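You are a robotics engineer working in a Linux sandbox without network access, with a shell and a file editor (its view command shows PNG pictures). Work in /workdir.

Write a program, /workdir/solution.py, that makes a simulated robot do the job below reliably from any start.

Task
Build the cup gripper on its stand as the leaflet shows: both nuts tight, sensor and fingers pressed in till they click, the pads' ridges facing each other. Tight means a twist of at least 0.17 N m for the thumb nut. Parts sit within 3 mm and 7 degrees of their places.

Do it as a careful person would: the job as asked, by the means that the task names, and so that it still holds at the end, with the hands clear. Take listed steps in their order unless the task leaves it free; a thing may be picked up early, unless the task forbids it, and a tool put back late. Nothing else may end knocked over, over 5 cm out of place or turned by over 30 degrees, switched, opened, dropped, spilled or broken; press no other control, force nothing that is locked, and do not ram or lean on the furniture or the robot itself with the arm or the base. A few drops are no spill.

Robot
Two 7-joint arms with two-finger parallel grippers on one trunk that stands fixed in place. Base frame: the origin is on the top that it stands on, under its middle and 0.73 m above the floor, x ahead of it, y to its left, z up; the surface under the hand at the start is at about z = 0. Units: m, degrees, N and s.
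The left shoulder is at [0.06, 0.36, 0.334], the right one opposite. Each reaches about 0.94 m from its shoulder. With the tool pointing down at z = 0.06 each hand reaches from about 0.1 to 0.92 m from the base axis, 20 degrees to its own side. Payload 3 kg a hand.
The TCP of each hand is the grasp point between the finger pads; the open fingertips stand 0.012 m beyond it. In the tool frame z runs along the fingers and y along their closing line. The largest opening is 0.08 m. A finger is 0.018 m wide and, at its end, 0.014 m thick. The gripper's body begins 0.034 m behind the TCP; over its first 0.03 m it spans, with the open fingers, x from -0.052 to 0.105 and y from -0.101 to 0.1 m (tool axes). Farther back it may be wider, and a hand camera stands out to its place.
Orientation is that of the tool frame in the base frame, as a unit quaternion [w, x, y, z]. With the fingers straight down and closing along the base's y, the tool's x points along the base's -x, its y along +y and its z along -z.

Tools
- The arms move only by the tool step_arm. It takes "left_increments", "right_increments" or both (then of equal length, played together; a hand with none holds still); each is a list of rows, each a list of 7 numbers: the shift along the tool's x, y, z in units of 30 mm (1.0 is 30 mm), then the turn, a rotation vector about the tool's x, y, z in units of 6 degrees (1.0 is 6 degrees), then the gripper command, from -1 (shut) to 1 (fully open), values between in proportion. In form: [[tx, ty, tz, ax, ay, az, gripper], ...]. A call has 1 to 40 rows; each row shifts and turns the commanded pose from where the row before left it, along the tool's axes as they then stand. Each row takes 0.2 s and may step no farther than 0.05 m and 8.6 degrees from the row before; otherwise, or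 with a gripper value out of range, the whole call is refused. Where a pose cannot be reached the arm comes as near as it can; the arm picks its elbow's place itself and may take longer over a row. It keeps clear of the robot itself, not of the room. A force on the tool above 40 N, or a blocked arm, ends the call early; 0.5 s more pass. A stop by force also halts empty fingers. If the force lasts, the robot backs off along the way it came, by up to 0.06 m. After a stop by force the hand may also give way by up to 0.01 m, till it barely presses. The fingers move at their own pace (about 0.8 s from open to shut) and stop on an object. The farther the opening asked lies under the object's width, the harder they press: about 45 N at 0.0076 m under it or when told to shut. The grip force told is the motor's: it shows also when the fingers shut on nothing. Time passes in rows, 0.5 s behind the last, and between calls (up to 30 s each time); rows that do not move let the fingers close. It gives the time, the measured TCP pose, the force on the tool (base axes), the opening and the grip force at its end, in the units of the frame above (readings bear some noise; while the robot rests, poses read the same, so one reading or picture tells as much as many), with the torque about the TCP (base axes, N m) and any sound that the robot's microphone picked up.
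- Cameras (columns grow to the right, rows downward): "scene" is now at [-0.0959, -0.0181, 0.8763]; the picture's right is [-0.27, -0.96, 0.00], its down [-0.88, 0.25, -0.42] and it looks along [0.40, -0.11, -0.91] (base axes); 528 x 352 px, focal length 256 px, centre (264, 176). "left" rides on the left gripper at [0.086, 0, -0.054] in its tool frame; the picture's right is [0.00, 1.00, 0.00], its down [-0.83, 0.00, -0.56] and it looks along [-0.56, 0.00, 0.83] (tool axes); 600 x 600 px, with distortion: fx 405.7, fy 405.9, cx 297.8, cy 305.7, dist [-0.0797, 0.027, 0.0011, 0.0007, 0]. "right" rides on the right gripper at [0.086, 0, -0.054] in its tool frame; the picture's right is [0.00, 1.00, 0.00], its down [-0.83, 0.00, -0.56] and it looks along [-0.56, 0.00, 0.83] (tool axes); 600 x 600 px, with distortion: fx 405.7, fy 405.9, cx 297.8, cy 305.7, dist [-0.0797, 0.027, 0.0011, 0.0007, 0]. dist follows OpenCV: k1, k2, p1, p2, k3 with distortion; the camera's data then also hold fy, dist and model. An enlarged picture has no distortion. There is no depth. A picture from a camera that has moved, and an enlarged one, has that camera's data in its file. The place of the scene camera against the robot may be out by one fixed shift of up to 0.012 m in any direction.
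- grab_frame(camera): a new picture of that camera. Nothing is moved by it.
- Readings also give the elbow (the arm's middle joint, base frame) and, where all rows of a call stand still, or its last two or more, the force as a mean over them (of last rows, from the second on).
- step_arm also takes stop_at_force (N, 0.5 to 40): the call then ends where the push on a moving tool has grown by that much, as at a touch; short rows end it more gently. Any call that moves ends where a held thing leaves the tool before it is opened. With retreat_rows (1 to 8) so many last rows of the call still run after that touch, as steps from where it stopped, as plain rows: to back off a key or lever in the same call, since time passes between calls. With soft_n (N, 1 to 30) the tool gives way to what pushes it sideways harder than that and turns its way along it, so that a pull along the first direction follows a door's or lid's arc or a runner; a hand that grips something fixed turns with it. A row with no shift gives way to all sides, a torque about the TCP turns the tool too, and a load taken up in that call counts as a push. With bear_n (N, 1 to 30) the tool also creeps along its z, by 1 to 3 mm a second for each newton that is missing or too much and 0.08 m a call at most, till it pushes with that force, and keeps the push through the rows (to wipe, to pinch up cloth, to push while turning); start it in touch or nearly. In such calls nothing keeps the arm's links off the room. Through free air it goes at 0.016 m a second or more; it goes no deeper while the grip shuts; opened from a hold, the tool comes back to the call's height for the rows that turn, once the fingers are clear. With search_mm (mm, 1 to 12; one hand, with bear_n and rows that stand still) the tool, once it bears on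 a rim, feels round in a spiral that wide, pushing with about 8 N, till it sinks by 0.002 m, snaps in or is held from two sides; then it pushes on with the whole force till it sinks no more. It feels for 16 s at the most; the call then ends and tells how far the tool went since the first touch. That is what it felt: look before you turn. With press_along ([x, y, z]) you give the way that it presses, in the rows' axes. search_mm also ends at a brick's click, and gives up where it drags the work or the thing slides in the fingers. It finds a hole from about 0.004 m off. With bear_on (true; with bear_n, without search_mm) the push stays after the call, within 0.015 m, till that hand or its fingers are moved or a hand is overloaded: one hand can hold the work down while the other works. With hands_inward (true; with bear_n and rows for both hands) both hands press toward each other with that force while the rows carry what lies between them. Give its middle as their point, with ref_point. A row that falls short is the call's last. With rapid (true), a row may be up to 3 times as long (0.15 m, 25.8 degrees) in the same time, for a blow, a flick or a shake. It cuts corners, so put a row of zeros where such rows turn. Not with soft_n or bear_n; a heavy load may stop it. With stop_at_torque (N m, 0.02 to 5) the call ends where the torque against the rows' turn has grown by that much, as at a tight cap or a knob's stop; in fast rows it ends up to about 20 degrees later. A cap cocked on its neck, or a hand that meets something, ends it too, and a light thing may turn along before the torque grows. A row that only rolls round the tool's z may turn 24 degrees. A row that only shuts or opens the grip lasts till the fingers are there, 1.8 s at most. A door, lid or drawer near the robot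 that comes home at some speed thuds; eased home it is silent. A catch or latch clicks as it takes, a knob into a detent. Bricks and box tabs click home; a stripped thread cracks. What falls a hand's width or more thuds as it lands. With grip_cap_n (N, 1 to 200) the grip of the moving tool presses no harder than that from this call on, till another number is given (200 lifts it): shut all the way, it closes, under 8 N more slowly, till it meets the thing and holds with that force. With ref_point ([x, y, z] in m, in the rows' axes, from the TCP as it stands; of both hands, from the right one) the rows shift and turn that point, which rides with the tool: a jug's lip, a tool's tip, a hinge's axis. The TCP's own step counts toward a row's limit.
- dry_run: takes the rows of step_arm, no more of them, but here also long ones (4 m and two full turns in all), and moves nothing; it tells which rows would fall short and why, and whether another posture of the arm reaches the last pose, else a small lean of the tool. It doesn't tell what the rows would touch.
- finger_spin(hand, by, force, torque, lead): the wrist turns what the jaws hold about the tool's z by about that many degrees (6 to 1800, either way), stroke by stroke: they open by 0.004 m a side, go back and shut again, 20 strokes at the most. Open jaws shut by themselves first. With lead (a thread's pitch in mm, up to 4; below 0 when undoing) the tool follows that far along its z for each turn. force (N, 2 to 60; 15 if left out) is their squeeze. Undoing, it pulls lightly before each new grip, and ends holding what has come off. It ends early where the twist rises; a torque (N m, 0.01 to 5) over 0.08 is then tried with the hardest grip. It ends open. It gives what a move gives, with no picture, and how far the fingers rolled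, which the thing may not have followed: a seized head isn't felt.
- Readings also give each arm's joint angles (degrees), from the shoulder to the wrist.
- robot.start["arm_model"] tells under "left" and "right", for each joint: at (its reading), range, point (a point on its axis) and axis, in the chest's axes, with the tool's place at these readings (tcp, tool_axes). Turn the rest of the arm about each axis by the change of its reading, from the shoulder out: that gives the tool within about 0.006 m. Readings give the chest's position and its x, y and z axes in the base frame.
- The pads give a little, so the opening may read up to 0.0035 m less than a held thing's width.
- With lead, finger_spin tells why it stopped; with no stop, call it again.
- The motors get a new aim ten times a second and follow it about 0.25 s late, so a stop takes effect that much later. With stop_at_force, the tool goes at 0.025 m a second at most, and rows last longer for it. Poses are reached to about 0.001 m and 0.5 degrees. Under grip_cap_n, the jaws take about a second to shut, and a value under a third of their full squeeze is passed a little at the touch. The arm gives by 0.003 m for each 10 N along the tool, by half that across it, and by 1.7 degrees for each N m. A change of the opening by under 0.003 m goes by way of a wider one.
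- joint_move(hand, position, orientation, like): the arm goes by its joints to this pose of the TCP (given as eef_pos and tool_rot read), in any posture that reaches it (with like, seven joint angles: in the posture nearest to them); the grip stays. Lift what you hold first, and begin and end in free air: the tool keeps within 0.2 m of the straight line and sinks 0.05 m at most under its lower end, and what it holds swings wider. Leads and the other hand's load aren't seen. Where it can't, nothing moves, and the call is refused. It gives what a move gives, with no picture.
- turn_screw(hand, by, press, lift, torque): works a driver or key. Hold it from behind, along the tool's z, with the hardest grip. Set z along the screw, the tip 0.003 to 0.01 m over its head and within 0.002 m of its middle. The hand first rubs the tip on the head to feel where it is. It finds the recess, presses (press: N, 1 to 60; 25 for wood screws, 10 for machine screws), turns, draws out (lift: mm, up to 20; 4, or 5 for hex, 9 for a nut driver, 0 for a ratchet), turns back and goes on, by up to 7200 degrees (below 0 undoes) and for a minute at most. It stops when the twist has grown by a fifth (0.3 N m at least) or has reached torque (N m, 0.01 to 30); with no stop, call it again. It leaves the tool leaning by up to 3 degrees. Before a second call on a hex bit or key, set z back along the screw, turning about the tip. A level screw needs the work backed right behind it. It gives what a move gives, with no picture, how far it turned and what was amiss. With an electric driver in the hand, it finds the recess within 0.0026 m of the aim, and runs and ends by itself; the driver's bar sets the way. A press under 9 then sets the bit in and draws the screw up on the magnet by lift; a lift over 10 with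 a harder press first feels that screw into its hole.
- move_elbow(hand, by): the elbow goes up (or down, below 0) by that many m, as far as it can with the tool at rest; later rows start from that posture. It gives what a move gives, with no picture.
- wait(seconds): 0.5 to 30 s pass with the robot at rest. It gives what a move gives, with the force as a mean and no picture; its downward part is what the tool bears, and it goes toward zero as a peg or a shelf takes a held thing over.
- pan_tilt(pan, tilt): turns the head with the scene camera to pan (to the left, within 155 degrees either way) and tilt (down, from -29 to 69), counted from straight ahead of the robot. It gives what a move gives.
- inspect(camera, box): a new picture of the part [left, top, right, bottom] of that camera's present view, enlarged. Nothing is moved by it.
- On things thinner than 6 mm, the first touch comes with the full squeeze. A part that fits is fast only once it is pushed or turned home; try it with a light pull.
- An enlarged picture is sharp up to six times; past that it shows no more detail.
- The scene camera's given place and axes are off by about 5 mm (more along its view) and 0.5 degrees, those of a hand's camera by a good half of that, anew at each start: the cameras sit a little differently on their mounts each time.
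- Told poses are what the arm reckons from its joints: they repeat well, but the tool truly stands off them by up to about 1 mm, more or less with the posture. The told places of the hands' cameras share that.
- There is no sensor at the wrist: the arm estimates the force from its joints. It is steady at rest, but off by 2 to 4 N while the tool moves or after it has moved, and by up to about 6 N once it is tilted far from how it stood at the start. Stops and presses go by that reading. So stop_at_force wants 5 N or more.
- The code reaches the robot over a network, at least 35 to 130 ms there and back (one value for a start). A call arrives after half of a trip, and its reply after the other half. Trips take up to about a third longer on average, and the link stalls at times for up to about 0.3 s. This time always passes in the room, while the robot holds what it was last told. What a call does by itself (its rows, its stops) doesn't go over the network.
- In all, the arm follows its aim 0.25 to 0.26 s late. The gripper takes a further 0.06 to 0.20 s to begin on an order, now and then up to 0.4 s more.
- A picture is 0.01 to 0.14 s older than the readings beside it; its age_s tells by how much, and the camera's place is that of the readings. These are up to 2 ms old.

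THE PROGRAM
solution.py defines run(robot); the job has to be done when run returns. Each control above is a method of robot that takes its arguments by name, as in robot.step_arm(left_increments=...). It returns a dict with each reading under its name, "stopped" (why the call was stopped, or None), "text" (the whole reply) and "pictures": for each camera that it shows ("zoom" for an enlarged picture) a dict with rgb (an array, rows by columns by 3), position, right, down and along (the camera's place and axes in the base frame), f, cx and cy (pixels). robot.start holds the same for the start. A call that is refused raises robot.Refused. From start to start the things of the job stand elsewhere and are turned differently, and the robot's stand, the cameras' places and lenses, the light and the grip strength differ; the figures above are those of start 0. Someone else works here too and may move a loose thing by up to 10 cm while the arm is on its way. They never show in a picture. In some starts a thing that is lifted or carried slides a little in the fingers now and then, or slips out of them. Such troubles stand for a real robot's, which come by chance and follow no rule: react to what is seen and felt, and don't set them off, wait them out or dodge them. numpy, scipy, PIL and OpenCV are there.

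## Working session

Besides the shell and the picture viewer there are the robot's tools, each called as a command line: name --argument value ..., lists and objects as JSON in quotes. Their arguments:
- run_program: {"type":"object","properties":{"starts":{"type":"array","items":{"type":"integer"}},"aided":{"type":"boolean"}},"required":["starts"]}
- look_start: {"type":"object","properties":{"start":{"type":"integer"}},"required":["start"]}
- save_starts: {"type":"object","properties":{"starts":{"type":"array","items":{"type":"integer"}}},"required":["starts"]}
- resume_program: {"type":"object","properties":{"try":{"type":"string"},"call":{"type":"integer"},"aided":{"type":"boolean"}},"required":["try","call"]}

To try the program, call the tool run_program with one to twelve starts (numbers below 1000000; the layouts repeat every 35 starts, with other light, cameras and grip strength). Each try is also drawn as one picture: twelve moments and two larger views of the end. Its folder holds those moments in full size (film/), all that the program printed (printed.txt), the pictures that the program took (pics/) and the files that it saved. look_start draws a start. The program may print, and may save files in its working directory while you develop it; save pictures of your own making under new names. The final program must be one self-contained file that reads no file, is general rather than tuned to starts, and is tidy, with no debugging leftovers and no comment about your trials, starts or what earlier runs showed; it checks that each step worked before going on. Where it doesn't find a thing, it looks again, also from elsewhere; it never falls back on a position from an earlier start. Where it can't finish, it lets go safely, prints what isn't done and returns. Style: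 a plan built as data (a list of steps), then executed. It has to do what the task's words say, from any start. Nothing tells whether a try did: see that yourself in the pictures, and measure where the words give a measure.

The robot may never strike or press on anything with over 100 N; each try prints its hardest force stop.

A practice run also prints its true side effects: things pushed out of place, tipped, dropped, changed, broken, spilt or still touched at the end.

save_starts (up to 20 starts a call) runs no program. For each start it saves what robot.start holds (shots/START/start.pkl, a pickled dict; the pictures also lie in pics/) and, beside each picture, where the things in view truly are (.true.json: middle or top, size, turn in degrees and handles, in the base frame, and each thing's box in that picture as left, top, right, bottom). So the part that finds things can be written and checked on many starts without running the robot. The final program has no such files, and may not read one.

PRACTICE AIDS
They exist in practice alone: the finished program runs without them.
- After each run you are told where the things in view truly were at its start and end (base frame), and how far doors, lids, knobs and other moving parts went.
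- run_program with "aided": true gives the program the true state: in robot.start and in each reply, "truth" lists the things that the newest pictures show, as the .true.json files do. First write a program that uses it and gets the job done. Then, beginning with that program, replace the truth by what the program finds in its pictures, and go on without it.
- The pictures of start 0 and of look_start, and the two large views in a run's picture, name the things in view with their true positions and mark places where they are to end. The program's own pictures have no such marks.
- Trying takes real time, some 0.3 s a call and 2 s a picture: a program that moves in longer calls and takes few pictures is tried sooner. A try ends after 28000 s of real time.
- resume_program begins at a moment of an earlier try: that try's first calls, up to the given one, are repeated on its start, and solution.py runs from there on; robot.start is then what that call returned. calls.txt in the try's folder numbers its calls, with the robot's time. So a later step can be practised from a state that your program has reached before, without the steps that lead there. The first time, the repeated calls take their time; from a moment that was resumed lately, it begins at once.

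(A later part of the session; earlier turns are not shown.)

```bash
cd /workdir && cat src/75_builder.py
```

```text
# ---------------------------------------------------------------- building

ATTEMPTS = 12
TIGHT = 0.17
STROKE = 55.0
RUN_DOWN = 14
NUT_OPENING = 28.0
STAND_DOUBT = (0.6, 0.6, 0.25, 0.08, 0.08, 0.2)
NUDGES = [(0, 0), (0.9, 0), (-0.9, 0), (0, 0.9), (0, -0.9)]


class Builder(Surveyor):
    """Takes parts from the table and fits them."""

    def __init__(self, robot, steps):
        super().__init__(robot, {step.kind: len(step.seats) for step in steps})
        self.steps = {step.kind: step for step in steps}
        self.failures, self.intent, self.nuts = [], None, []

    # ---- choosing

    def stage(self, load):
        """Where the load has to go next."""
        step = self.steps[load.kind]
        return step.via if load.tipped and step.via else step

    def options(self, parts, tilts, skews=(0,), but=(), more=()):
        found = [grasp for part in parts for grasp in
                 grasps(part, {arm: self.table.obstacles(arm, [part, *but], more) for arm in self.arms}, tilts, skews)]
        return [grasp for grasp in found
                if not any(arm is grasp.arm and near(tool, grasp.tool, 15, 10) for arm, tool in self.failures)]

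    def detour(self, grasp):
        """What it costs to get the hand there, and to give up the grasp that it has come for."""
        turn = norm(offset(grasp.arm.aim, grasp.tool)[3:])
        return 20 * (grasp.arm is not self.active) + 50 * (not self.is_intended(grasp)) + turn / 30

    def is_intended(self, grasp):
        return self.intent is not None and grasp.arm is self.intent.arm and near(grasp.tool, self.intent.tool, 12, 10)

    def direct_grasp(self, parts, tiers=TILTS):
        """The best grasp with which one of the parts can go straight to the stand; or None."""
        obstacles = {arm: self.table.obstacles(arm, parts if len(parts) == 1 else ()) for arm in self.arms}
        for tilts in tiers:
            rated = [(grasp.cost + fitting.cost + self.detour(grasp), grasp) for grasp in self.options(parts, tilts)
                     for fitting in [best_fitting(grasp.arm, grasp.load, self.stage(grasp.load), self.table, obstacles[grasp.arm])]
                     if fitting]
            if rated:
                return min(rated, key=lambda pair: pair[0])[1]
        return None

    def any_grasp(self, parts, but=()):
        for skews, tilts in itertools.product(SKEWS, TILTS):
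            found = self.options(parts, tilts, skews, but)
            if found:
                return min(found, key=lambda grasp: grasp.cost + self.detour(grasp))
        return None

    def clearing_grasp(self, part):
        """A grasp of a neighbour that is in the part's way; or None."""
        neighbours = sorted((thing for thing in self.table.loose
                             if thing is not part and thing.kind in GRIPS and gap(thing.pose, part.pose) < 170),
                            key=lambda thing: norm(thing.cloud - part.middle, axis=1).min())
        for group in [[thing] for thing in neighbours] + [neighbours[:i + 1] for i in range(1, len(neighbours))]:
            grasp = self.any_grasp([part], group) and self.any_grasp(group)
            if grasp:
                return grasp
        return None

    def candidates(self, kind):
        """The likeliest things of that kind. Looks for them again where none is known."""
        for lookouts, arm in itertools.product((LOOKOUTS, MORE_LOOKOUTS), self.arms):
            if not self.table.of_kind(kind):
                self.sweep(arm, lookouts)
        if not self.table.of_kind(kind):
            raise Setback(f"no {kind} is to be seen")
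        return self.table.of_kind(kind)[:self.table.expected[kind]]

    # ---- picking

    def pick(self, choose):
        """Takes a part with the grasp that `choose` gives, which is asked again after each look. Gives the arm."""
        self.intent = None
        grasp = choose()
        for _ in range(ATTEMPTS):
            if grasp is None:
                break
            arm, self.intent = grasp.arm, grasp
            trace("grasp", arm.name, listing([grasp.part]), describe(grasp.tool), grasp.skew, grasp.opening, round(grasp.cost))  # dev
            try:
                self.travel(arm, backed(grasp.tool, STAND_OFF), grasp.opening)
                self.look_round(arm)
                grasp = choose()
                if grasp and self.is_intended(grasp):
                    self.take(grasp)
                    return arm
            except Setback as setback:
                self.failures.append((arm, self.intent.tool))
                if not isinstance(setback, NoWay):
                    raise
                grasp = choose()
        raise Setback("no way to take the part was found")

    def take(self, grasp):
        arm, part, table = grasp.arm, grasp.part, self.table
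        period, in_hand = period_of(part.kind, part.pose), inv(part.pose) @ grasp.tool
        spread = on_its_face(part.pose, 4, 1, 6 if period else 0)
        others = [thing.solid for thing in table.loose
                  if thing is not part and thing.score > 0.35 and gap(thing.pose, part.pose) < 150]
        first = arm.look(part.corners, 12), table.screens(arm) + others
        seen = pin_down(first[0], part.kind, part.pose, first[1], 4, (-4, -2, 0, 2, 4) if period else (0,))
        show("first", first[0], [seen], first[1])  # dev
        if seen.score < LIKELY:
            table.loose.remove(part)
            raise Setback(f"the {part.kind} is not where it seemed")
        part.pose, arm.opening = fit([first], part.shape, seen.pose, spread), grasp.opening
        tool = part.pose @ in_hand
        if not (arm.move(backed(tool, 50)) and arm.move(backed(tool, 6), stop_at_force=12)
                and arm.move(tool, stride=2, stop_at_force=10)):
            raise Setback(f"the fingers met something on the way to the {part.kind}")
        second = arm.look(part.corners), table.screens(arm) + others
        pose = fit([first, second], part.shape, part.pose, spread)
        show("second", second[0], [Thing(part.kind, pose)], second[1])  # dev
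        if edge_score(second[0], part.shape, pose, second[1]) < 0.25:
            raise Setback(f"the {part.kind} is not between the fingers")
        arm.set_opening(0)
        table.loose.remove(part)
        view, screens = arm.look(part.corners, 8), table.screens(arm) + others
        yaws = np.arange(-4 - max(-grasp.skew, 0), 4.1 + max(grasp.skew, 0), 2) if period else (0,)
        guesses = search(view, part.shape, [turned(pose, part.shape, yaw) for yaw in yaws], FLAT, 2 + abs(grasp.skew) / 5, 0.5, screens)
        held = fit([(view, screens)], part.shape, guesses[0][1] if guesses else pose, on_its_face(pose, 2, 0.1, 3 if period else 0))
        show("held", view, [Thing(part.kind, held)], screens)  # dev
        arm.load = Load(part.kind, inv(arm.pose) @ held, edge_score(view, part.shape, held, screens), grasp.grip, is_tipped(held))
        arm.load.bias = inv(arm.load.pose) @ self.sight_load(arm, view, others)[0]
        trace("  took", round(seen.score, 2), "12", offset(part.pose, pose)[[0, 1, 2, 5]], "shut", offset(pose, held)[[0, 1, 5]], "w", round(arm.width, 1),  # dev
              "held", offset(inv(in_hand), arm.load.pose), "bias", offset(np.eye(4), arm.load.bias), round(arm.load.score, 2))  # dev
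        if not self.still_holds(arm):
            raise Setback(f"the fingers missed the {part.kind}")
        path = way_out(arm.aim, part.kind)
        if not (arm.move(path[0], stride=5) and arm.move(path[-1], stride=20)):
            raise Setback(f"the {part.kind} did not come up")

    @staticmethod
    def still_holds(arm):
        return arm.opening == 0 and arm.width > arm.load.grip.width - 5

    @staticmethod
    def sight_load(arm, view, screens=()):
        """The pose in the tool's frame at which the picture shows the load, and how well."""
        load, screens = arm.load, arm.screens()[:1] + list(screens)
        shape = Group([(load.shape, load.pose @ load.bias)])
        pose = fit([(view, screens)], shape, arm.pose, (1, 0.4, 1, 0.7, 2, 0.7), (1, 0.7, 0.5, 0.35, 0.35))
        if edge_score(view, shape, pose, screens) < 0.85 * load.score:
            poses = [arm.pose @ twist((0, 0, 0, 0, pitch, 0)) for pitch in np.arange(-30, 30.1, 2.5)]
            guesses = [fit([(view, screens)], shape, guess, (3, 0.4, 3, 0.7, 5, 0.7))
                       for _, guess in search(view, shape, poses, arm.pose[:3, ::2].T[:2], 9, 0.75, screens)]
            pose = max([pose] + guesses, key=lambda guess: edge_score(view, shape, guess, screens))
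        return inv(arm.pose) @ pose @ load.pose @ load.bias, edge_score(view, shape, pose, screens)

    def check_load(self, arm, view=None):
        """Looks whether the part is still in the jaws, and where it has slid to."""
        load = arm.load
        if not self.still_holds(arm):
            raise Setback(f"the {load.kind} slipped out")
        view = view or arm.look(load.seen_from(arm.pose).corners, 10)
        seen, score = self.sight_load(arm, view)
        trace("  load", offset(np.eye(4), seen @ inv(load.bias) @ inv(load.pose)), round(score, 2))  # dev
        if score > 0.5 * load.score:
            load.pose = seen @ inv(load.bias)
        show("load", view, [load.seen_from(arm.pose)], arm.screens()[:1])  # dev

    # ---- putting down

    def free_place(self, arm, handy):
        """A pose on the table at which the arm can leave its load: if `handy`, one from which it can go to the stand."""
        load, table = arm.load, self.table
        obstacles = table.obstacles(arm)
        space = cKDTree(obstacles.points[:, :2]).query(PLACES)[0] - load.shape.radius
        outlying = np.maximum(abs(PLACES[:, 1]) - 240, 0)
        costs = norm(PLACES - arm.aim[:2, 3], axis=1) - 5 * np.minimum(space, 70) + 1.5 * outlying
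        rest = resting(load.shape, arm.aim @ load.pose)
        for i in np.argsort(costs):
            if space[i] < 15 - load.shape.radius / 3 or norm(PLACES[i] - table.stand[:2, 3]) < 200:
                continue
            for yaw in sorted(range(-150, 181, 30), key=abs):
                part = Thing(load.kind, level(*PLACES[i], 0, yaw) @ rest, 1.0)
                tool = part.pose @ inv(load.pose)
                if (strain(arm, obstacles, tool, backed(tool, STAND_OFF + 10)) < 30
                        and obstacles.room(part.solid) >= PLENTY
                        and all(obstacles.hand_room(backed(tool, way), load.grip.width + 14) > 5 for way in (0, 35, 70))
                        and (not handy or self.direct_grasp([part], [(45 * load.tipped,)]))):
                    return part
        return None

    def put_down(self, arm):
        """Leaves the load at a free place on the table."""
        self.check_load(arm)
        for _ in range(3):
            part = self.free_place(arm, True) or self.free_place(arm, False)
            if part is None:
                break
            trace("  put", listing([part]))  # dev
            self.travel(arm, way_out(part.pose @ inv(arm.load.pose), None)[-1])
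            self.look_round(arm)
            self.check_load(arm)
            tool = part.pose @ inv(arm.load.pose)
            if self.table.obstacles(arm).hand_room(tool, arm.load.grip.width + 10, arm.load) > 1:
                if arm.move(*way_out(tool, None)[:0:-1], stride=20) and arm.move(lifted(tool, 6), stop_at_force=12):
                    arm.move(lifted(tool, -0.5), stride=1, stop_at_force=6)
                if abs(arm.pose[2, 3] - tool[2, 3]) < 3:
                    self.let_go(arm, 10)
                    self.table.loose.append(part)
                    return
        raise Setback(f"no place was found for the {arm.load.kind}")

    @staticmethod
    def let_go(arm, slack=RELEASE):
        arm.set_opening(arm.load.grip.width + slack)
        arm.load = None
        arm.move(backed(arm.aim, 15), stride=4)
        arm.move(backed(arm.aim, 50), stride=20)

    # ---- fitting

    def aim_at(self, arm, step, seat):
        """Brings the load over the seat. Gives the seat's pose as the camera shows it from there."""
        table = self.table
        above = lifted(table.stand @ seat, step.entry + 30) @ inv(arm.load.pose)
        asides = [frame(way * table.stand[:3, 1]) @ above for way in (-step.aside, step.aside, 0)]
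        self.travel(arm, min(asides, key=lambda pose: strain(arm, table.obstacles(arm), pose) + 99 * (pose is asides[2])))
        self.check_load(arm)
        whole = Group([thing.solid for thing in table.built])
        views = [(arm.look(apply(table.stand, whole.corners)), arm.screens())]
        table.stand = fit(views, whole, arm.stand, STAND_DOUBT)
        show("aside", views[0][0], table.assembly, views[0][1])  # dev
        hover = lifted(table.stand @ seat, step.entry + 5) @ inv(arm.load.pose)
        if not (arm.move(lifted(hover, 25), lifted(hover, 10)) and arm.move(hover, stride=4, stop_at_force=12)):
            raise Setback(f"the {step.kind} met something above its seat")
        corners = np.vstack([apply(table.stand @ seat, arm.load.shape.corners), arm.load.seen_from(arm.pose).corners])
        view = arm.look(corners, 12)
        self.check_load(arm, view)
        views.append((view, arm.screens()))
        table.stand = fit(views, whole, arm.stand, STAND_DOUBT)
        base = min((thing for thing in table.built if thing.kind == step.onto), key=lambda thing: gap(thing.pose, seat))
        others = [thing.seen_from(table.stand).solid for thing in table.built if thing is not base]
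        pose = fit([(view, screens + others) for view, screens in views], base.shape, table.stand @ base.pose,
                   (0.7, 0.7, 0, 0, 0, 0.7), (0.7, 0.5, 0.35, 0.35))
        trace("  aim stand", describe(table.stand, 2), "base", offset(table.stand @ base.pose, pose)[[0, 1, 5]])  # dev
        show("hover", view, [Thing(base.kind, pose)], views[1][1] + others)  # dev
        return pose @ inv(base.seat) @ seat

    def lower(self, arm, step, seat, drop):
        """Lowers the load into the seat, till it is `drop` above it. Tells whether it got there."""
        tool = seat @ inv(arm.load.pose)
        if not arm.settle(lifted(tool, step.entry + 2)):
            return False
        aim, arm.clicked = lifted(arm.aim, -step.entry - 2), False
        if arm.move(lifted(aim, max(step.entry - 5, drop + 0.3)), stride=1.5, stop_at_force=14):
            trace("  entered", arm.pose[:3, 3] - tool[:3, 3], arm.force)  # dev
            if step.entry - 5 > drop:
                arm.move(lifted(aim, drop + 0.3), stride=4 if step.entry > 25 else 1.5, stop_at_force=14)
        trace("  lowered", arm.pose[:3, 3] - tool[:3, 3], arm.force)  # dev
        if arm.pose[2, 3] - tool[2, 3] > max(step.entry - 3, drop + step.snap + 1.8):
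            arm.bear_down(10, search_mm=3)
            trace("  searched", arm.pose[:3, 3] - tool[:3, 3], arm.force)  # dev
        return arm.pose[2, 3] - tool[2, 3] < drop + step.snap + 1.8

    def fit_load(self, arm, step):
        """Fits the load and lets go of it. Gives its seat, or None where it cannot be fitted as it is held."""
        for nudge in NUDGES:
            fitting = best_fitting(arm, arm.load, step, self.table, self.table.obstacles(arm))
            if fitting is None:
                return None
            trace("  fitting", describe(fitting.seat), fitting.drop, round(fitting.cost))  # dev
            seat = frame((*self.table.stand[:2, :2] @ nudge, 0)) @ self.aim_at(arm, step, fitting.seat)
            if self.lower(arm, step, seat, fitting.drop):
                checkpoint(self, "lowered", locals())  # dev
                if step.fasten:
                    step.fasten(self, arm, seat)
                self.let_go(arm)
                return fitting.seat
            fail_fast("not lowered")  # dev
            arm.move(lifted(seat, step.entry + 15) @ inv(arm.load.pose), stride=5)
        return None

    # ---- fastening

    def stroke(self, arm, centre, readings=1):
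        """Grips the nut anew and turns it clockwise. Gives the twists that were read on the way."""
        done = (arm.set_opening(NUT_OPENING) and arm.roll(centre, -STROKE) and arm.set_opening(0)
                and arm.width > NUT_OPENING - 9)
        twists = []
        for angle in np.linspace(-STROKE, STROKE, readings + 1)[1:]:
            if not (done and arm.roll(lifted(centre, -1), angle)):
                raise Setback("the nut could not be turned")
            twists.append(arm.torque[2])
        return twists

    def tighten(self, arm, centre):
        """Turns the nut till the fingers slip on it. The twist reads so unsteadily that only a mean of many counts."""
        strokes = []
        for _ in range(12):
            strokes.append(self.stroke(arm, centre, 10))
            trace("  twist", np.round(np.mean(strokes[-1]), 2), np.array(strokes[-1]))  # dev
            if len(strokes) > 1 and min(np.mean(strokes[-2:]), np.mean(strokes[-2]) + 0.05) > TIGHT:
                arm.set_opening(NUT_OPENING)
                arm.roll(centre, 0)
                return
        raise Setback("the nut does not get tight")

    def screw_down(self, arm, seat):
        centre = GRIPS["nut"][0].tool(Thing("nut", seat), yaw_of(inv(seat) @ arm.aim @ POINTING_DOWN), 0)
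        self.nuts.append((arm, centre))
        arm.roll(arm.aim, STROKE)
        for _ in range(RUN_DOWN):
            self.stroke(arm, centre)
        self.tighten(arm, centre)

    def retighten(self):
        """The second nut presses the stack down a little, so the first one is tried again."""
        arm, centre = self.nuts[0]
        self.travel(arm, backed(centre, 45), NUT_OPENING + 4)
        if not (arm.move(backed(centre, 20), stride=10) and arm.move(centre, stride=4, stop_at_force=12)):
            raise Setback("the fingers met something on the way to the nut")
        self.tighten(arm, centre)
        arm.move(backed(centre, 15), stride=4)
        arm.move(backed(centre, 50), stride=20)

    @staticmethod
    def press_home(_, arm, seat):
        arm.bear_down(8)

    @staticmethod
    def click_home(_, arm, seat):
        for force in (10, 18, 28):
            if not arm.clicked:
                arm.bear_down(force)
        if not arm.clicked:
            raise Setback(f"the {arm.load.kind} did not click")

    def verify(self, arm, step, seat):
        """Looks whether the part sits in its seat, and if so counts it as built."""
        table, shape = self.table, SHAPES[step.kind]
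        whole = Group([thing.solid for thing in table.built])
        view = arm.look(apply(table.stand @ seat, shape.corners), 35)
        stand = fit([(view, arm.screens() + [(shape, table.stand @ seat)])], whole, table.stand, (0.7, 0.7, 0.4, 0.1, 0.1, 0.3))
        screens = arm.screens() + [thing.seen_from(stand).solid for thing in table.built]
        pose = fit([(view, screens)], shape, stand @ seat, (1, 1, 1, 0.5, 0.5, 2 if LOOKS[step.kind].period > 90 else 0))
        miss, score = offset(stand @ seat, pose), edge_score(view, shape, pose, screens)
        trace("  seat", miss, round(score, 2), "stand", offset(table.stand, stand))  # dev
        show("seat", view, [Thing(step.kind, pose)], screens)  # dev
        if score < 0.25 or norm(miss[:3]) > 2.5:
            raise Setback(f"the {step.kind} does not show in its seat")
        table.built.append(Built(step.kind, seat @ level(miss[0], miss[1], 0, miss[5]), seat=seat))
        table.expected[step.kind] -= 1

    # ---- the steps of the plan

    def recover(self):
        """Brings the working hand into free air, after a setback."""
        arm = self.active
        if arm and arm.load and not self.still_holds(arm):
            arm.load = None
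        if arm and arm.aim[2, 3] < 200:
            arm.move(backed(arm.aim, 40), stride=10, stop_at_force=20)

    def advance(self, step):
        """Fetches a part of the step and fits it; or else moves it, or what is in its way, to a better place."""
        def choose():
            parts = self.candidates(step.kind)
            return (self.direct_grasp(parts) or self.any_grasp(parts)
                    or next(filter(None, map(self.clearing_grasp, parts)), None))

        arm = self.active if self.active and self.active.load else self.pick(choose)
        stage = self.stage(arm.load)
        seat = self.fit_load(arm, stage) if stage.kind == step.kind else None
        if seat is None:
            self.put_down(arm)
        elif stage is step:
            self.verify(arm, step, seat)
        else:
            self.table.loose.append(Thing(step.kind, self.table.stand @ seat, 1.0))

    def attempt(self, name, action):
        """Tells whether the action went without a setback."""
        try:
            action()
        except Setback as setback:
            print(f"{name}: {setback}")
            fail_fast(setback)  # dev
            self.recover()
            return False
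        return True

    def add_parts(self, step):
        for _ in range(ATTEMPTS):
            if self.table.open_seats(step):
                checkpoint(self, step.kind)  # dev
                self.attempt(step.name, lambda: self.advance(step))
        if self.table.open_seats(step):
            raise Setback("it did not work after many attempts")

    def will_be_shut_in(self, part):
        """Whether the part gets harder to take once the parts before it are on the stand."""
        earlier = list(itertools.takewhile(lambda kind: kind != part.kind, self.steps))
        more = [Thing(kind, self.table.stand @ seat) for kind in earlier for seat in self.table.open_seats(self.steps[kind])]
        gone = [thing for thing in self.table.loose if thing.kind in earlier]
        for skews, tilts in itertools.product(SKEWS, TILTS):
            if self.options([part], tilts, skews, gone):
                return not self.options([part], tilts, skews, gone, more)
        return False

    def make_room(self):
        """Moves parts that lie close to the stand away while they can still be reached."""
        table = self.table

        def choose():
            close = [thing for thing in table.loose if thing.kind in GRIPS and thing.kind != "finger"
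                     and gap(thing.pose, table.stand) < 190 and self.will_be_shut_in(thing)]
            return self.any_grasp(close)

        for _ in range(ATTEMPTS):
            if not (self.active and self.active.load or choose()):
                return
            checkpoint(self, "room")  # dev
            self.attempt("making room", lambda: self.put_down(
                self.active if self.active and self.active.load else self.pick(choose)))

    def withdraw(self):
        """Leaves what is still held on the table, and takes the hand away."""
        self.recover()
        if self.active and self.active.load:
            self.attempt("letting go", lambda: self.put_down(self.active))
        self.attempt("withdrawing", self.park)
```

```bash
cd /workdir && nproc && free -m && ls runs/026_start5 | head -20 && python3 - <<'E'
import os,re
for run in ('026_start5','026_start26'):
    d='runs/%s/'%run; t0=None
    L=[l for l in open(d+'log.txt') if re.match(r'\s*\d+\s+# o\d',l)]
    for l in L[::12]:
        t,_,n=l.split()[:3]; m=os.path.getmtime(d+n+'.jpg'); t0=t0 or m
        print(run,t,n,round(m-t0))
E
head -40 runs/026_start5/calls.txt | cut -c1-160
```

```text
2
               total        used        free      shared  buff/cache   available
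Mem:            3984         315        3709          13         166        3669
Swap:              0           0           0
calls.txt
film
film.png
log.txt
o001_stand_stand.jpg
o001_stand_stand.pkl
o002_stand_stand.jpg
o002_stand_stand.pkl
o003_stand_stand.jpg
o003_stand_stand.pkl
o004_stand_stand.jpg
o004_stand_stand.pkl
o005_stand_stand.jpg
o005_stand_stand.pkl
o006_round_.jpg
o007_round_.jpg
o008_round_.jpg
o009_round_.jpg
o010_round_.jpg
o011_round_.jpg
026_start5 28 o001_stand_stand 0
026_start5 75 o013_round_ 222
026_start5 158 o025_round_ 363
026_start5 315 o037_second_nut 607
026_start5 392 o049_hover_stand 735
026_start5 489 o061_held_ring 896
026_start5 562 o073_load_motor 1012
026_start5 661 o085_round_ 1170
026_start5 715 o097_held_slide 1261
026_start5 792 o109_load_slide 1402
026_start5 857 o121_round_ 1517
026_start5 937 o133_aside_ 1654
026_start5 1008 o145_seat_cover 1774
026_start5 1381 o157_held_nut 2658
026_start5 1435 o169_aside_ 2774
026_start5 1527 o181_load_nut 3041
026_start26 27 o001_stand_stand 0
026_start26 72 o013_round_ 224
026_start26 155 o025_round_ 362
026_start26 270 o037_second_disc 548
026_start26 329 o049_round_ 644
026_start26 392 o061_load_disc 753
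026_start26 454 o073_held_ring 859
026_start26 536 o085_load_motor 988
026_start26 621 o097_round_ 1159
026_start26 681 o109_aside_ 1263
026_start26 752 o121_seat_slide 1410
026_start26 811 o133_round_ 1503
026_start26 876 o145_round_ 1607
026_start26 936 o157_held_stop 1712
026_start26 1034 o169_second_stop 1854
026_start26 1110 o181_round_ 1976
026_start26 1159 o193_first_stop 2074
026_start26 1218 o205_load_cover 2175
026_start26 1300 o217_round_ 2318
026_start26 1683 o229_load_nut 3196
026_start26 1952 o241_round_ 3746
026_start26 1983 o253_round_ 3792
026_start26 2018 o265_round_ 3843
026_start26 2041 o277_round_ 3881
026_start26 2072 o289_round_ 3929
026_start26 2100 o301_round_ 3976
026_start26 2131 o313_round_ 4024
026_start26 2164 o325_round_ 4073
026_start26 2195 o337_round_ 4120
026_start26 2219 o349_round_ 4162
026_start26 2251 o361_round_ 4212
026_start26 2282 o373_round_ 4262
026_start26 2312 o385_round_ 4311
026_start26 2341 o397_round_ 4357
026_start26 2371 o409_round_ 4405
026_start26 2401 o421_round_ 4453
026_start26 2433 o433_round_ 4503
026_start26 2455 o445_round_ 4544
026_start26 2485 o457_round_ 4591
026_start26 2512 o469_round_ 4635
026_start26 2542 o481_round_ 4684
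026_start26 2574 o493_round_ 4734
026_start26 2604 o505_round_ 4782
026_start26 2632 o517_round_ 4833
026_start26 2672 o529_round_ 4901
026_start26 2713 o541_round_ 4968
026_start26 2750 o553_round_ 5029
026_start26 2786 o565_round_ 5087
026_start26 2826 o577_round_ 5153
026_start26 2862 o589_round_ 5216
026_start26 2906 o601_round_ 5288
026_start26 2937 o613_round_ 5346
026_start26 2971 o625_round_ 5405
026_start26 3004 o637_round_ 5464
026_start26 3042 o649_round_ 5531
026_start26 3081 o661_round_ 5595
026_start26 3116 o673_round_ 5653
026_start26 3138 o685_round_ 5695
1 0.8 s step_arm
2 1.5 s step_arm
3 4.2 s joint_move
4 7.6 s joint_move
5 8.7 s pan_tilt
6 9.7 s wait
7 9.9 s grab_frame
8 10.7 s inspect
9 11.0 s inspect
10 11.5 s inspect
11 12.3 s dry_run
12 20.9 s step_arm
13 27.3 s step_arm
14 28.4 s wait
15 28.4 s inspect
16 29.0 s dry_run
17 32.2 s step_arm
18 33.2 s wait
19 33.3 s inspect
20 33.7 s dry_run
21 37.3 s step_arm
22 38.3 s wait
23 38.4 s inspect
24 38.8 s dry_run
25 40.4 s step_arm
26 41.4 s wait
27 41.5 s inspect
28 41.9 s dry_run
29 45.3 s step_arm
30 46.3 s wait
31 46.4 s inspect
32 46.8 s dry_run
33 49.4 s step_arm
34 50.5 s wait
35 50.6 s inspect
36 52.2 s inspect
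37 53.4 s inspect
38 55.6 s inspect
39 58.0 s dry_run
40 59.4 s step_arm
```

```bash
cd /workdir && grep -v '  #' runs/026_start5/log.txt | cut -c1-200 | head -190
```

```text
   9    EXTRA grab_frame {'taken': ''}
  46 cal left 5 [ 2.34  0.5   1.66 -0.14 -0.13 -0.06  2.76  0.06 -0.12 -0.01 -0.01 -0.  ] 4.4
 151 cal right 5 [-0.03  0.57  2.5  -0.23 -0.12 -0.04  2.17  1.91 -0.04  0.    0.01 -0.03] 4.4
 245 leaflet [680.94 159.89] [ 1.63 -0.45 -1.93  0.    0.04  0.  ]
 245 found slide(380,-253,-14|0.63) holder(466,-53,54|0.67) motor(406,484,-179|0.78) pad(320,-121,28|0.59) rail(335,335,67|0.53) sensor(529,-264,0|0.84) pad(231,102,129|0.74) ring(210,284,172|0.72) st
 245 == checkpoint room call 103
 245 grasp right nut(426,106,0|0.54) [426 106 17 yaw 180 tilt 0] 0 36.0 13
 319   took 0.8 12 [ 0.36  0.18  0.3  -0.  ] shut [ 0.22 -0.68  0.  ] w 21.3 held [-0.19  0.05  1.06  0.11 -0.23  0.23] bias [ 0.12 -0.01  0.05 -0.    0.02  0.  ] 0.96
 323   load [-0.21 -0.01  0.01  0.    0.52  0.  ] 0.93
 323   put nut(260,-30,0|1.00)
 328   load [-0.25  0.    0.1   0.    0.31 -0.  ] 0.94
 334    stop right stopped in row 7 (right hand): the force on the tool changed by as much as was asked; the commanded pose now l [-0.13  0.18 -1.25 -0.11 -0.08 -0.11]
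 338 == checkpoint disc call 132
 338 grasp left disc(492,351,138|0.59) [492 351 14 yaw 33 tilt 0] 0 72.0 4
 379   took 0.86 12 [ 0.14  0.11  0.6  -0.05] shut [-0.55  0.    0.05] w 57.4 held [ 0.14  0.39  0.35 -0.16 -0.04  0.12] bias [-0.04 -0.09 -0.13  0.1   0.02 -0.04] 0.98
 382   fitting [ 0.  0. 28.  0.] 39.0 86
 387   load [-0.11  0.02  0.1   0.11  0.03  0.12] 0.97
 392   load [-0.09  0.02  0.11  0.02 -0.06  0.08] 0.97
 392   aim stand [360.31 150.07  -0.18  90.01] base [ 0.   -0.01 -0.03]
 393    miss [ 0.43 -0.46  0.51]
 396   entered [ 0.53 -0.46 81.91] [-1.9  3.3 -1.4]
 399   lowered [ 0.13  0.14 39.81] [-2.   1.2 -1.2]
 400 == checkpoint lowered call 164
 405   seat [ 0.43  0.14 -0.05 -0.25  0.07 -0.11] 0.97 stand [-0.13  0.04 -0.25  0.01 -0.01  0.02]
 405 == checkpoint ring call 169
 405 grasp right ring(210,284,172|0.72) [211 285 17 yaw 37 tilt 24] 0 72.0 35
 414    dry right hand would fall short: row 40 (row 40: the arm would meet the other arm; short by 0.009 m and 0.0 degrees; no clear posture reaches the last pose from here; it does with the tool tur
 414    dry right hand would fall short: row 40 (row 40: the arm would meet the other arm; short by 0.026 m and 0.0 degrees; no clear posture reaches the last pose from here; it does with the tool tur
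 414    dry right hand would fall short: row 40 (row 40: the arm would meet the other arm; short by 0.009 m and 0.0 degrees; no clear posture reaches the last pose from here; it does with the tool tur
 414    dry right hand would fall short: row 40 (row 40: the arm would meet the other arm; short by 0.011 m and 0.0 degrees; no clear posture reaches the last pose from here; it does with the tool tur
 414    dry right hand would fall short: row 39 (row 39: the arm would meet the other arm; short by 0.023 m and 0.0 degrees; no clear posture reaches the last pose from here; it does with the tool tur
 414    dry right hand would fall short: row 40 (row 40: the arm would meet the other arm; short by 0.036 m and 0.0 degrees; no clear posture reaches the last pose from here; it does with the tool tur
 414 grasp right ring(210,284,172|0.72) [211 284 17 yaw 142 tilt -22] 0 72.0 33
 446   took 0.92 12 [-0.38  0.12  0.36 -0.02] shut [-0.56 -1.19  0.3 ] w 57.0 held [ 0.14  0.    0.27  0.2  -0.13  0.62] bias [-0.25  0.17  0.14  0.18 -0.03  0.01] 0.96
 450   load [-0.28 -0.05  0.2  -0.1   0.06  0.02] 0.94
 450   put ring(470,330,83|1.00)
 458   load [ 0.16  0.02 -0.14  0.16 -0.08 -0.06] 0.91
 469 == checkpoint ring call 206
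 469 grasp right ring(470,330,83|1.00) [469 329 15 yaw 8 tilt -12] 0 72.0 17
 489   took 0.9 12 [-0.09  0.22  0.4  -0.05] shut [ 0.43 -0.03  0.49] w 57.0 held [-0.1   0.5   0.17  0.44 -0.05  0.76] bias [-0.01  0.    0.04 -0.14  0.02  0.07] 0.93
 492   fitting [  0.   0.  40. 180.] 27.0 67
 500   load [-0.26 -0.1   0.08 -0.21  0.06  0.02] 0.94
 505   load [-0.21  0.01  0.24 -0.08 -0.02  0.02] 0.93
 505   aim stand [360.   149.74  -0.02  89.96] base [ 0.   -0.11 -0.04]
 506    miss [-1.04 -0.24 -0.43]
 509   entered [-0.54  0.16 69.97] [-0.7 -0.8  0.4]
 512   lowered [-0.04  0.36 27.17] [ 0.3 -0.8 -0.2]
 513 == checkpoint lowered call 235
 519   seat [ 0.7   0.01 -0.24  0.12 -0.08 -0.87] 0.94 stand [ 0.23 -0.12 -0.19 -0.02  0.02  0.03]
 519 == checkpoint motor call 240
 519 grasp left motor(407,486,176|0.66) [407 486 31 yaw 56 tilt 0] 0 72.0 11
 550   took 0.98 12 [-0.1  -0.04  0.56  0.03] shut [ 0.26  0.17 -0.01] w 57.8 held [ 0.02 -0.14  0.05 -0.14 -0.22 -0.11] bias [ 0.02  0.04 -0.05 -0.02  0.03  0.  ] 0.97
 553   fitting [  0.   0.  50. 180.] 0.0 8
 558   load [ 0.03  0.01  0.04 -0.   -0.    0.04] 0.96
 562   load [ 0.04  0.03 -0.01 -0.   -0.01  0.03] 0.94
 562   aim stand [360.33 149.9   -0.04  90.09] base [0.03 0.06 0.01]
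 564    miss [ 0.38 -0.05 -0.33]
 566   entered [ 0.48  0.15 59.57] [-2.   3.  -2.9]
 569   lowered [ 0.18 -0.15  0.17] [-0.9  1.5 -4. ]
 571 == checkpoint lowered call 271
 576   seat [-0.14  0.16 -0.16  0.04 -0.05  0.12] 0.94 stand [-0.23  0.04 -0.25 -0.    0.01  0.09]
 576 == checkpoint rail call 276
 576 grasp right rail(335,335,67|0.53) [335 335 15 yaw -112 tilt 0] 0 66.0 3
 624   took 0.66 12 [-0.03 -0.01  0.05  0.  ] shut [-0.16 -0.76 -0.11] w 51.7 held [-0.36 -0.01  0.33  0.13  0.19  0.25] bias [ 0.09 -0.02  0.15  0.22  0.01  0.05] 0.54
 627   fitting [  0.   0.  80. 180.] 0.0 0
 635   load [-0.03 -0.1   0.2  -0.08  0.01  0.11] 0.52
 640   load [ 0.03 -0.03  0.06 -0.2   0.09 -0.03] 0.54
 640   aim stand [359.85 150.37  -0.01  90.  ] base [-0.   -0.03 -0.02]
 642    miss [-0.46 -0.07 -0.33]
 643   entered [-0.36 -0.77 29.77] [-0.4 -0.1 -1.4]
 646   lowered [ 0.64 -0.27  0.57] [-1.1 -0.9 -1.6]
 647 == checkpoint lowered call 308
 653   seat [ 0.03  0.07 -1.2   0.03  0.02 -0.11] 0.5 stand [-0.23 -0.22 -0.1  -0.   -0.01  0.03]
 653 == checkpoint pinion call 313
 653 grasp right pinion(441,180,12|0.42) [442 180 18 yaw -167 tilt -12] 0 30.0 17
 675   took 1.19 12 [-0.43 -0.06 -0.54 -0.18] shut [ 0.01  0.35 -0.45] w 14.8 held [-0.78  0.26 -0.68 -0.05  0.34 -0.28] bias [ 0.25 -0.01  0.03 -0.02  0.06  0.07] 0.79
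 678   fitting [  0.   0.  88. 180.] 6.0 25
 684   load [ 0.03  0.03  0.04 -0.   -0.07 -0.04] 0.84
 688   load [ 0.1   0.01 -0.06  0.03 -0.21  0.01] 0.78
 688   aim stand [360.25 150.19  -0.1   90.06] base [-0.23 -0.29  0.  ]
 690    miss [ 0.   -0.49 -0.5 ]
 691   entered [ 0.4  -0.09  6.8 ] [-1.1 -1.7  0.1]
 691   lowered [ 0.4  -0.09  6.8 ] [-1.1 -1.7  0.1]
 693 == checkpoint lowered call 340
 698   seat [-0.3  -0.26  0.76  0.02  0.02 -0.  ] 0.71 stand [-0.48  0.06 -0.18  0.02 -0.03 -0.12]
 698 == checkpoint slide call 345
 698 grasp right slide(380,-253,-14|0.63) [380 -253 24 yaw 165 tilt 0] 0 52.0 16
 715   took 0.78 12 [-0.07  0.12 -0.21  0.19] shut [ 0.04 -0.08 -0.26] w 38.0 held [-0.56 -0.08 -0.51 -0.28  0.43  0.18] bias [ 0.11 -0.02  0.08 -0.08 -0.29  0.08] 0.68
 718   fitting [ 50.   0.  88. 180.] 0.0 1
 724   load [ 0.01 -0.05  0.08 -0.1  -0.52  0.04] 0.69
 728   load [ 0.16  0.02 -0.09 -0.09 -0.03  0.05] 0.67
 728   aim stand [360.13 149.84  -0.09  89.94] base [0.13 0.14 0.06]
 730    miss [ 0.49 -0.37 -0.32]
 733   entered [ 0.69 -0.27  6.08] [-0.4 -1.  -0.3]
 734   lowered [-0.01  0.83  0.68] [-0.8 -0.4 -0.7]
 735 == checkpoint lowered call 374
 741   seat [-0.25  0.22  0.73 -0.    0.12 -0.53] 0.59 stand [-0.08  0.05 -0.03  0.01  0.01  0.07]
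 741 == checkpoint slide call 379
 741 grasp left slide(130,-125,-33|0.57) [130 -125 24 yaw 146 tilt 0] 0 52.0 3
 777   took 0.76 12 [-0.09 -0.1  -0.07 -0.03] shut [-0.   -0.35  0.07] w 38.0 held [-0.48 -0.29 -0.14 -0.14  0.08 -0.02] bias [-0.02 -0.    0.06 -0.01  0.16 -0.01] 0.78
 781   fitting [-50.   0.  88.   0.] 0.0 3
 787   load [-0.02 -0.02 -0.04  0.01 -0.19  0.03] 0.68
 792   load [ 0.1   0.02 -0.04 -0.02 -0.1   0.04] 0.66
 792   aim stand [360.07 149.69  -0.33  90.29] base [-0.06  0.24  0.11]
 794    miss [-0.83  0.57 -0.4 ]
 797   entered [-0.23 -0.03  5.8 ] [-0.5  2.3 -1.1]
 798   lowered [-0.43  0.27  0.3 ] [-0.9  2.8 -0.3]
 799 == checkpoint lowered call 412
 805   seat [ 0.3   0.03  0.74 -0.04  0.25  0.29] 0.71 stand [-0.1   0.02 -0.14 -0.04 -0.04 -0.06]
 805 == checkpoint stop call 417
 805 grasp left stop(509,525,78|0.67) [509 525 24 yaw -101 tilt 0] 0 34.0 3
 822   took 0.84 12 [-0.12 -0.03 -0.3   0.04] shut [-0.08  0.47 -0.88] w 19.4 held [-0.46  0.01  0.11 -0.02  0.16 -1.23] bias [ 0.12  0.05  0.06  0.09 -0.05  0.06] 0.78
 825   fitting [-72.   0.  88.   0.] 0.0 0
 832   load [-0.02  0.01 -0.05 -0.02  0.6   0.01] 0.75
 837   load [ 0.03  0.02 -0.03  0.05  0.51 -0.03] 0.79
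 837   aim stand [359.95 149.77  -0.19  90.24] base [-0.15  0.2  -0.  ]
 838    miss [ 0.82 -0.06  0.26]
 841   entered [0.72 0.04 5.96] [-0.8  2.1  0. ]
 843   lowered [-0.18  0.14  0.86] [-0.1  1.8 -0.6]
 844 == checkpoint lowered call 446
 850   seat [-0.32 -0.05  0.45  0.04 -0.04  0.43] 0.75 stand [0.01 0.26 0.08 0.03 0.   0.07]
 850 == checkpoint stop call 451
 850 grasp left stop(195,455,-2|0.75) [196 455 20 yaw -2 tilt 36] 0 34.0 58
 868   took 0.96 12 [-0.03  0.06 -0.36 -0.09] shut [ 0.1  -0.05  0.37] w 19.8 held [-0.32 -0.15 -0.25  0.02  0.    0.25] bias [ 0.2  -0.03 -0.03 -0.03 -0.62 -0.04] 0.85
 872   load [-0.05 -0.    0.13 -0.06 -0.43  0.09] 0.85
 872   put stop(260,330,27|1.00)
 876   load [-0.04 -0.02  0.03 -0.03 -0.17  0.09] 0.86
 887 == checkpoint stop call 479
 887 grasp right stop(260,330,27|1.00) [260 330 26 yaw -152 tilt -12] 0 34.0 16
 892    dry right hand would fall short: row 40 (row 40: the arm would meet the other arm; short by 0.021 m and 0.0 degrees; another posture of the arm reaches the last pose)
 892    dry right hand would fall short: row 40 (row 40: the arm would meet the other arm; short by 0.012 m and 0.0 degrees; another posture of the arm reaches the last pose)
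 892    dry right hand would fall short: row 40 (row 40: the arm would meet the other arm; short by 0.011 m and 0.0 degrees; another posture of the arm reaches the last pose)
 925   took 0.93 12 [-0.24  0.05 -0.28 -0.08] shut [ 0.55 -0.5  -0.64] w 19.4 held [-0.72  0.05  0.    0.18  0.4  -0.3 ] bias [ 0.12 -0.02  0.04 -0.07 -0.03 -0.03] 0.82
 928   fitting [ 72.   0.  88. 180.] 0.0 12
 937   load [-0.07 -0.02  0.08 -0.02  0.27  0.01] 0.79
 943   load [-0.2  -0.01  0.17 -0.05  0.05  0.03] 0.81
 943   aim stand [360.29 149.84   0.01  90.02] base [0.35 0.03 0.05]
 945    miss [-0.63 -0.64 -0.04]
 947   entered [-0.23 -0.44  6.06] [-0.4 -2.1  0.3]
 949   lowered [-0.13 -0.54  0.56] [-0.2 -2.4  0.2]
 950 == checkpoint lowered call 515
 956   seat [ 0.31  0.24  0.01 -0.01  0.04  0.25] 0.86 stand [-0.34  0.16  0.01 -0.01 -0.02 -0.02]
 956 == checkpoint cover call 520
 956 grasp left cover(530,457,-16|0.52) [530 457 14 yaw -16 tilt 0] 0 66.0 3
 983   took 0.96 12 [ 0.05 -0.01  0.14  0.  ] shut [ 0.07 -0.63  0.36] w 51.7 held [ 0.5  -0.03  0.39  0.1   0.13 -0.07] bias [-0.14  0.01 -0.05  0.05  0.25  0.  ] 0.97
 986   fitting [ 0.  0. 99.  0.] 0.0 8
 991   load [ 0.08 -0.   -0.01  0.01  0.11 -0.01] 0.94
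 996   load [-0.13  0.02  0.06  0.04 -0.11  0.02] 0.94
 996   aim stand [360.01 149.91   0.01  90.07] base [ 0.1  -0.04 -0.  ]
 997    miss [ 0.08 -0.21 -0.28]
 999   entered [ 0.38 -0.01 11.02] [ 0.6  2.4 -2.1]
1001   lowered [ 0.58 -0.61  1.02] [-0.8  2.  -1.8]
1003 == checkpoint lowered call 550
1008   seat [ 0.56 -0.54 -0.01  0.05  0.08  0.21] 0.92 stand [-0.3  -0.12 -0.22  0.02 -0.04  0.06]
1008 == checkpoint nut call 555
1008 grasp left nut(260,-30,0|1.00) [260 -30 17 yaw -89 tilt 0] 0 36.0 3
1031   took 0.91 12 [ 0.27  0.33  0.34 -0.  ] shut [ 0.16  0.22 -0.  ] w 22.0 held [ 0.12  0.36  0.2  -0.   -0.16 -0.26] bias [ 0.01 -0.16  0.02 -1.06 -0.01  0.  ] 0.92
1034   fitting [-20.   0. 109. -90.] 0.0 8
1038   load [-0.08 -0.02  0.05 -0.03 -0.36 -0.  ] 0.94
1043   load [-0.09  0.02  0.09  0.03  0.04  0.  ] 0.9
1043   aim stand [360.14 149.6    0.02  90.19] base [ 0.25 -0.23 -0.07]
1044    miss [ 0.04 -0.35 -0.04]
1046    stop left stopped in row 5 (left hand): the force on the tool changed by as much as was asked; the commanded pose now li [ 0.47 -0.26 -3.76  0.04  0.13 -0.29]
1046   lowered [-0.26  0.45  4.76] [-1.3  2.9  0. ]
1047 == checkpoint lowered call 582
1163   twist 0.13 [-0.02 -0.04  0.09  0.15  0.17  0.36  0.28  0.14 -0.1   0.24]
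1179   twist 0.12 [ 0.15  0.15  0.05  0.21  0.1   0.03  0.24  0.03 -0.03  0.32]
1195   twist 0.11 [ 0.28  0.09 -0.01  0.27  0.06 -0.03  0.3   0.16 -0.14  0.11]
1211   twist 0.09 [ 0.2  -0.01 -0.12  0.26  0.15 -0.14  0.32  0.13  0.03  0.11]
1228   twist 0.1 [ 0.07  0.04 -0.16  0.31  0.12  0.08  0.21  0.27 -0.04  0.13]
1244   twist 0.08 [ 0.21  0.12 -0.16  0.07  0.17  0.    0.15  0.14  0.02  0.07]
1260   twist 0.12 [ 0.15  0.13 -0.1   0.4   0.12  0.01  0.17  0.27  0.02  0.06]
1276   twist 0.11 [ 0.29  0.08 -0.08  0.3   0.13  0.1   0.1   0.19  0.03 -0.03]
1293   twist 0.09 [ 0.27  0.09  0.04  0.18  0.15 -0.08  0.03  0.23  0.06 -0.08]
1309   twist 0.15 [0.28 0.17 0.06 0.28 0.12 0.03 0.06 0.36 0.13 0.  ]
1326   twist 0.13 [ 0.29  0.17 -0.07  0.12  0.33  0.16  0.01  0.23  0.1  -0.07]
1342   twist 0.11 [ 0.3   0.16  0.02  0.13  0.2   0.08 -0.04  0.22  0.18 -0.15]
1342 SETBACK the nut does not get tight
1344    stop left stopped in row 4 (left hand): the held thing left the tool; the commanded pose is now the measured one [ 0.98  0.63 12.   -0.29 -0.21  0.02]
1344 == checkpoint nut call 796
1344   fitting [-20.   0. 109. -90.] 0.0 8
1347 SETBACK the nut slipped out
1349 == checkpoint nut call 799
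1349 grasp right nut(253,183,0|0.61) [253 183 17 yaw -14 tilt 0] 0 36.0 4
1381   took 0.8 12 [-0.22 -0.11  0.69 -0.  ] shut [-0.11 -0.19  0.  ] w 22.0 held [-0.15 -0.13  0.07 -0.08  0.24  0.17] bias [ 0.02 -0.03  0.18 -0.31 -0.98 -0.  ] 0.86
1385   fitting [-20.   0. 109.  15.] 0.0 5
1391   load [-0.1   0.04  0.03 -0.02 -0.14  0.  ] 0.93
1395    stop right stopped in row 3 (right hand): the force on the tool changed by as much as was asked; the commanded pose now l [ 0.18  0.13 -5.02  0.15 -0.07 -0.01]
1395 SETBACK the nut met something above its seat
1397 == checkpoint nut call 824
```

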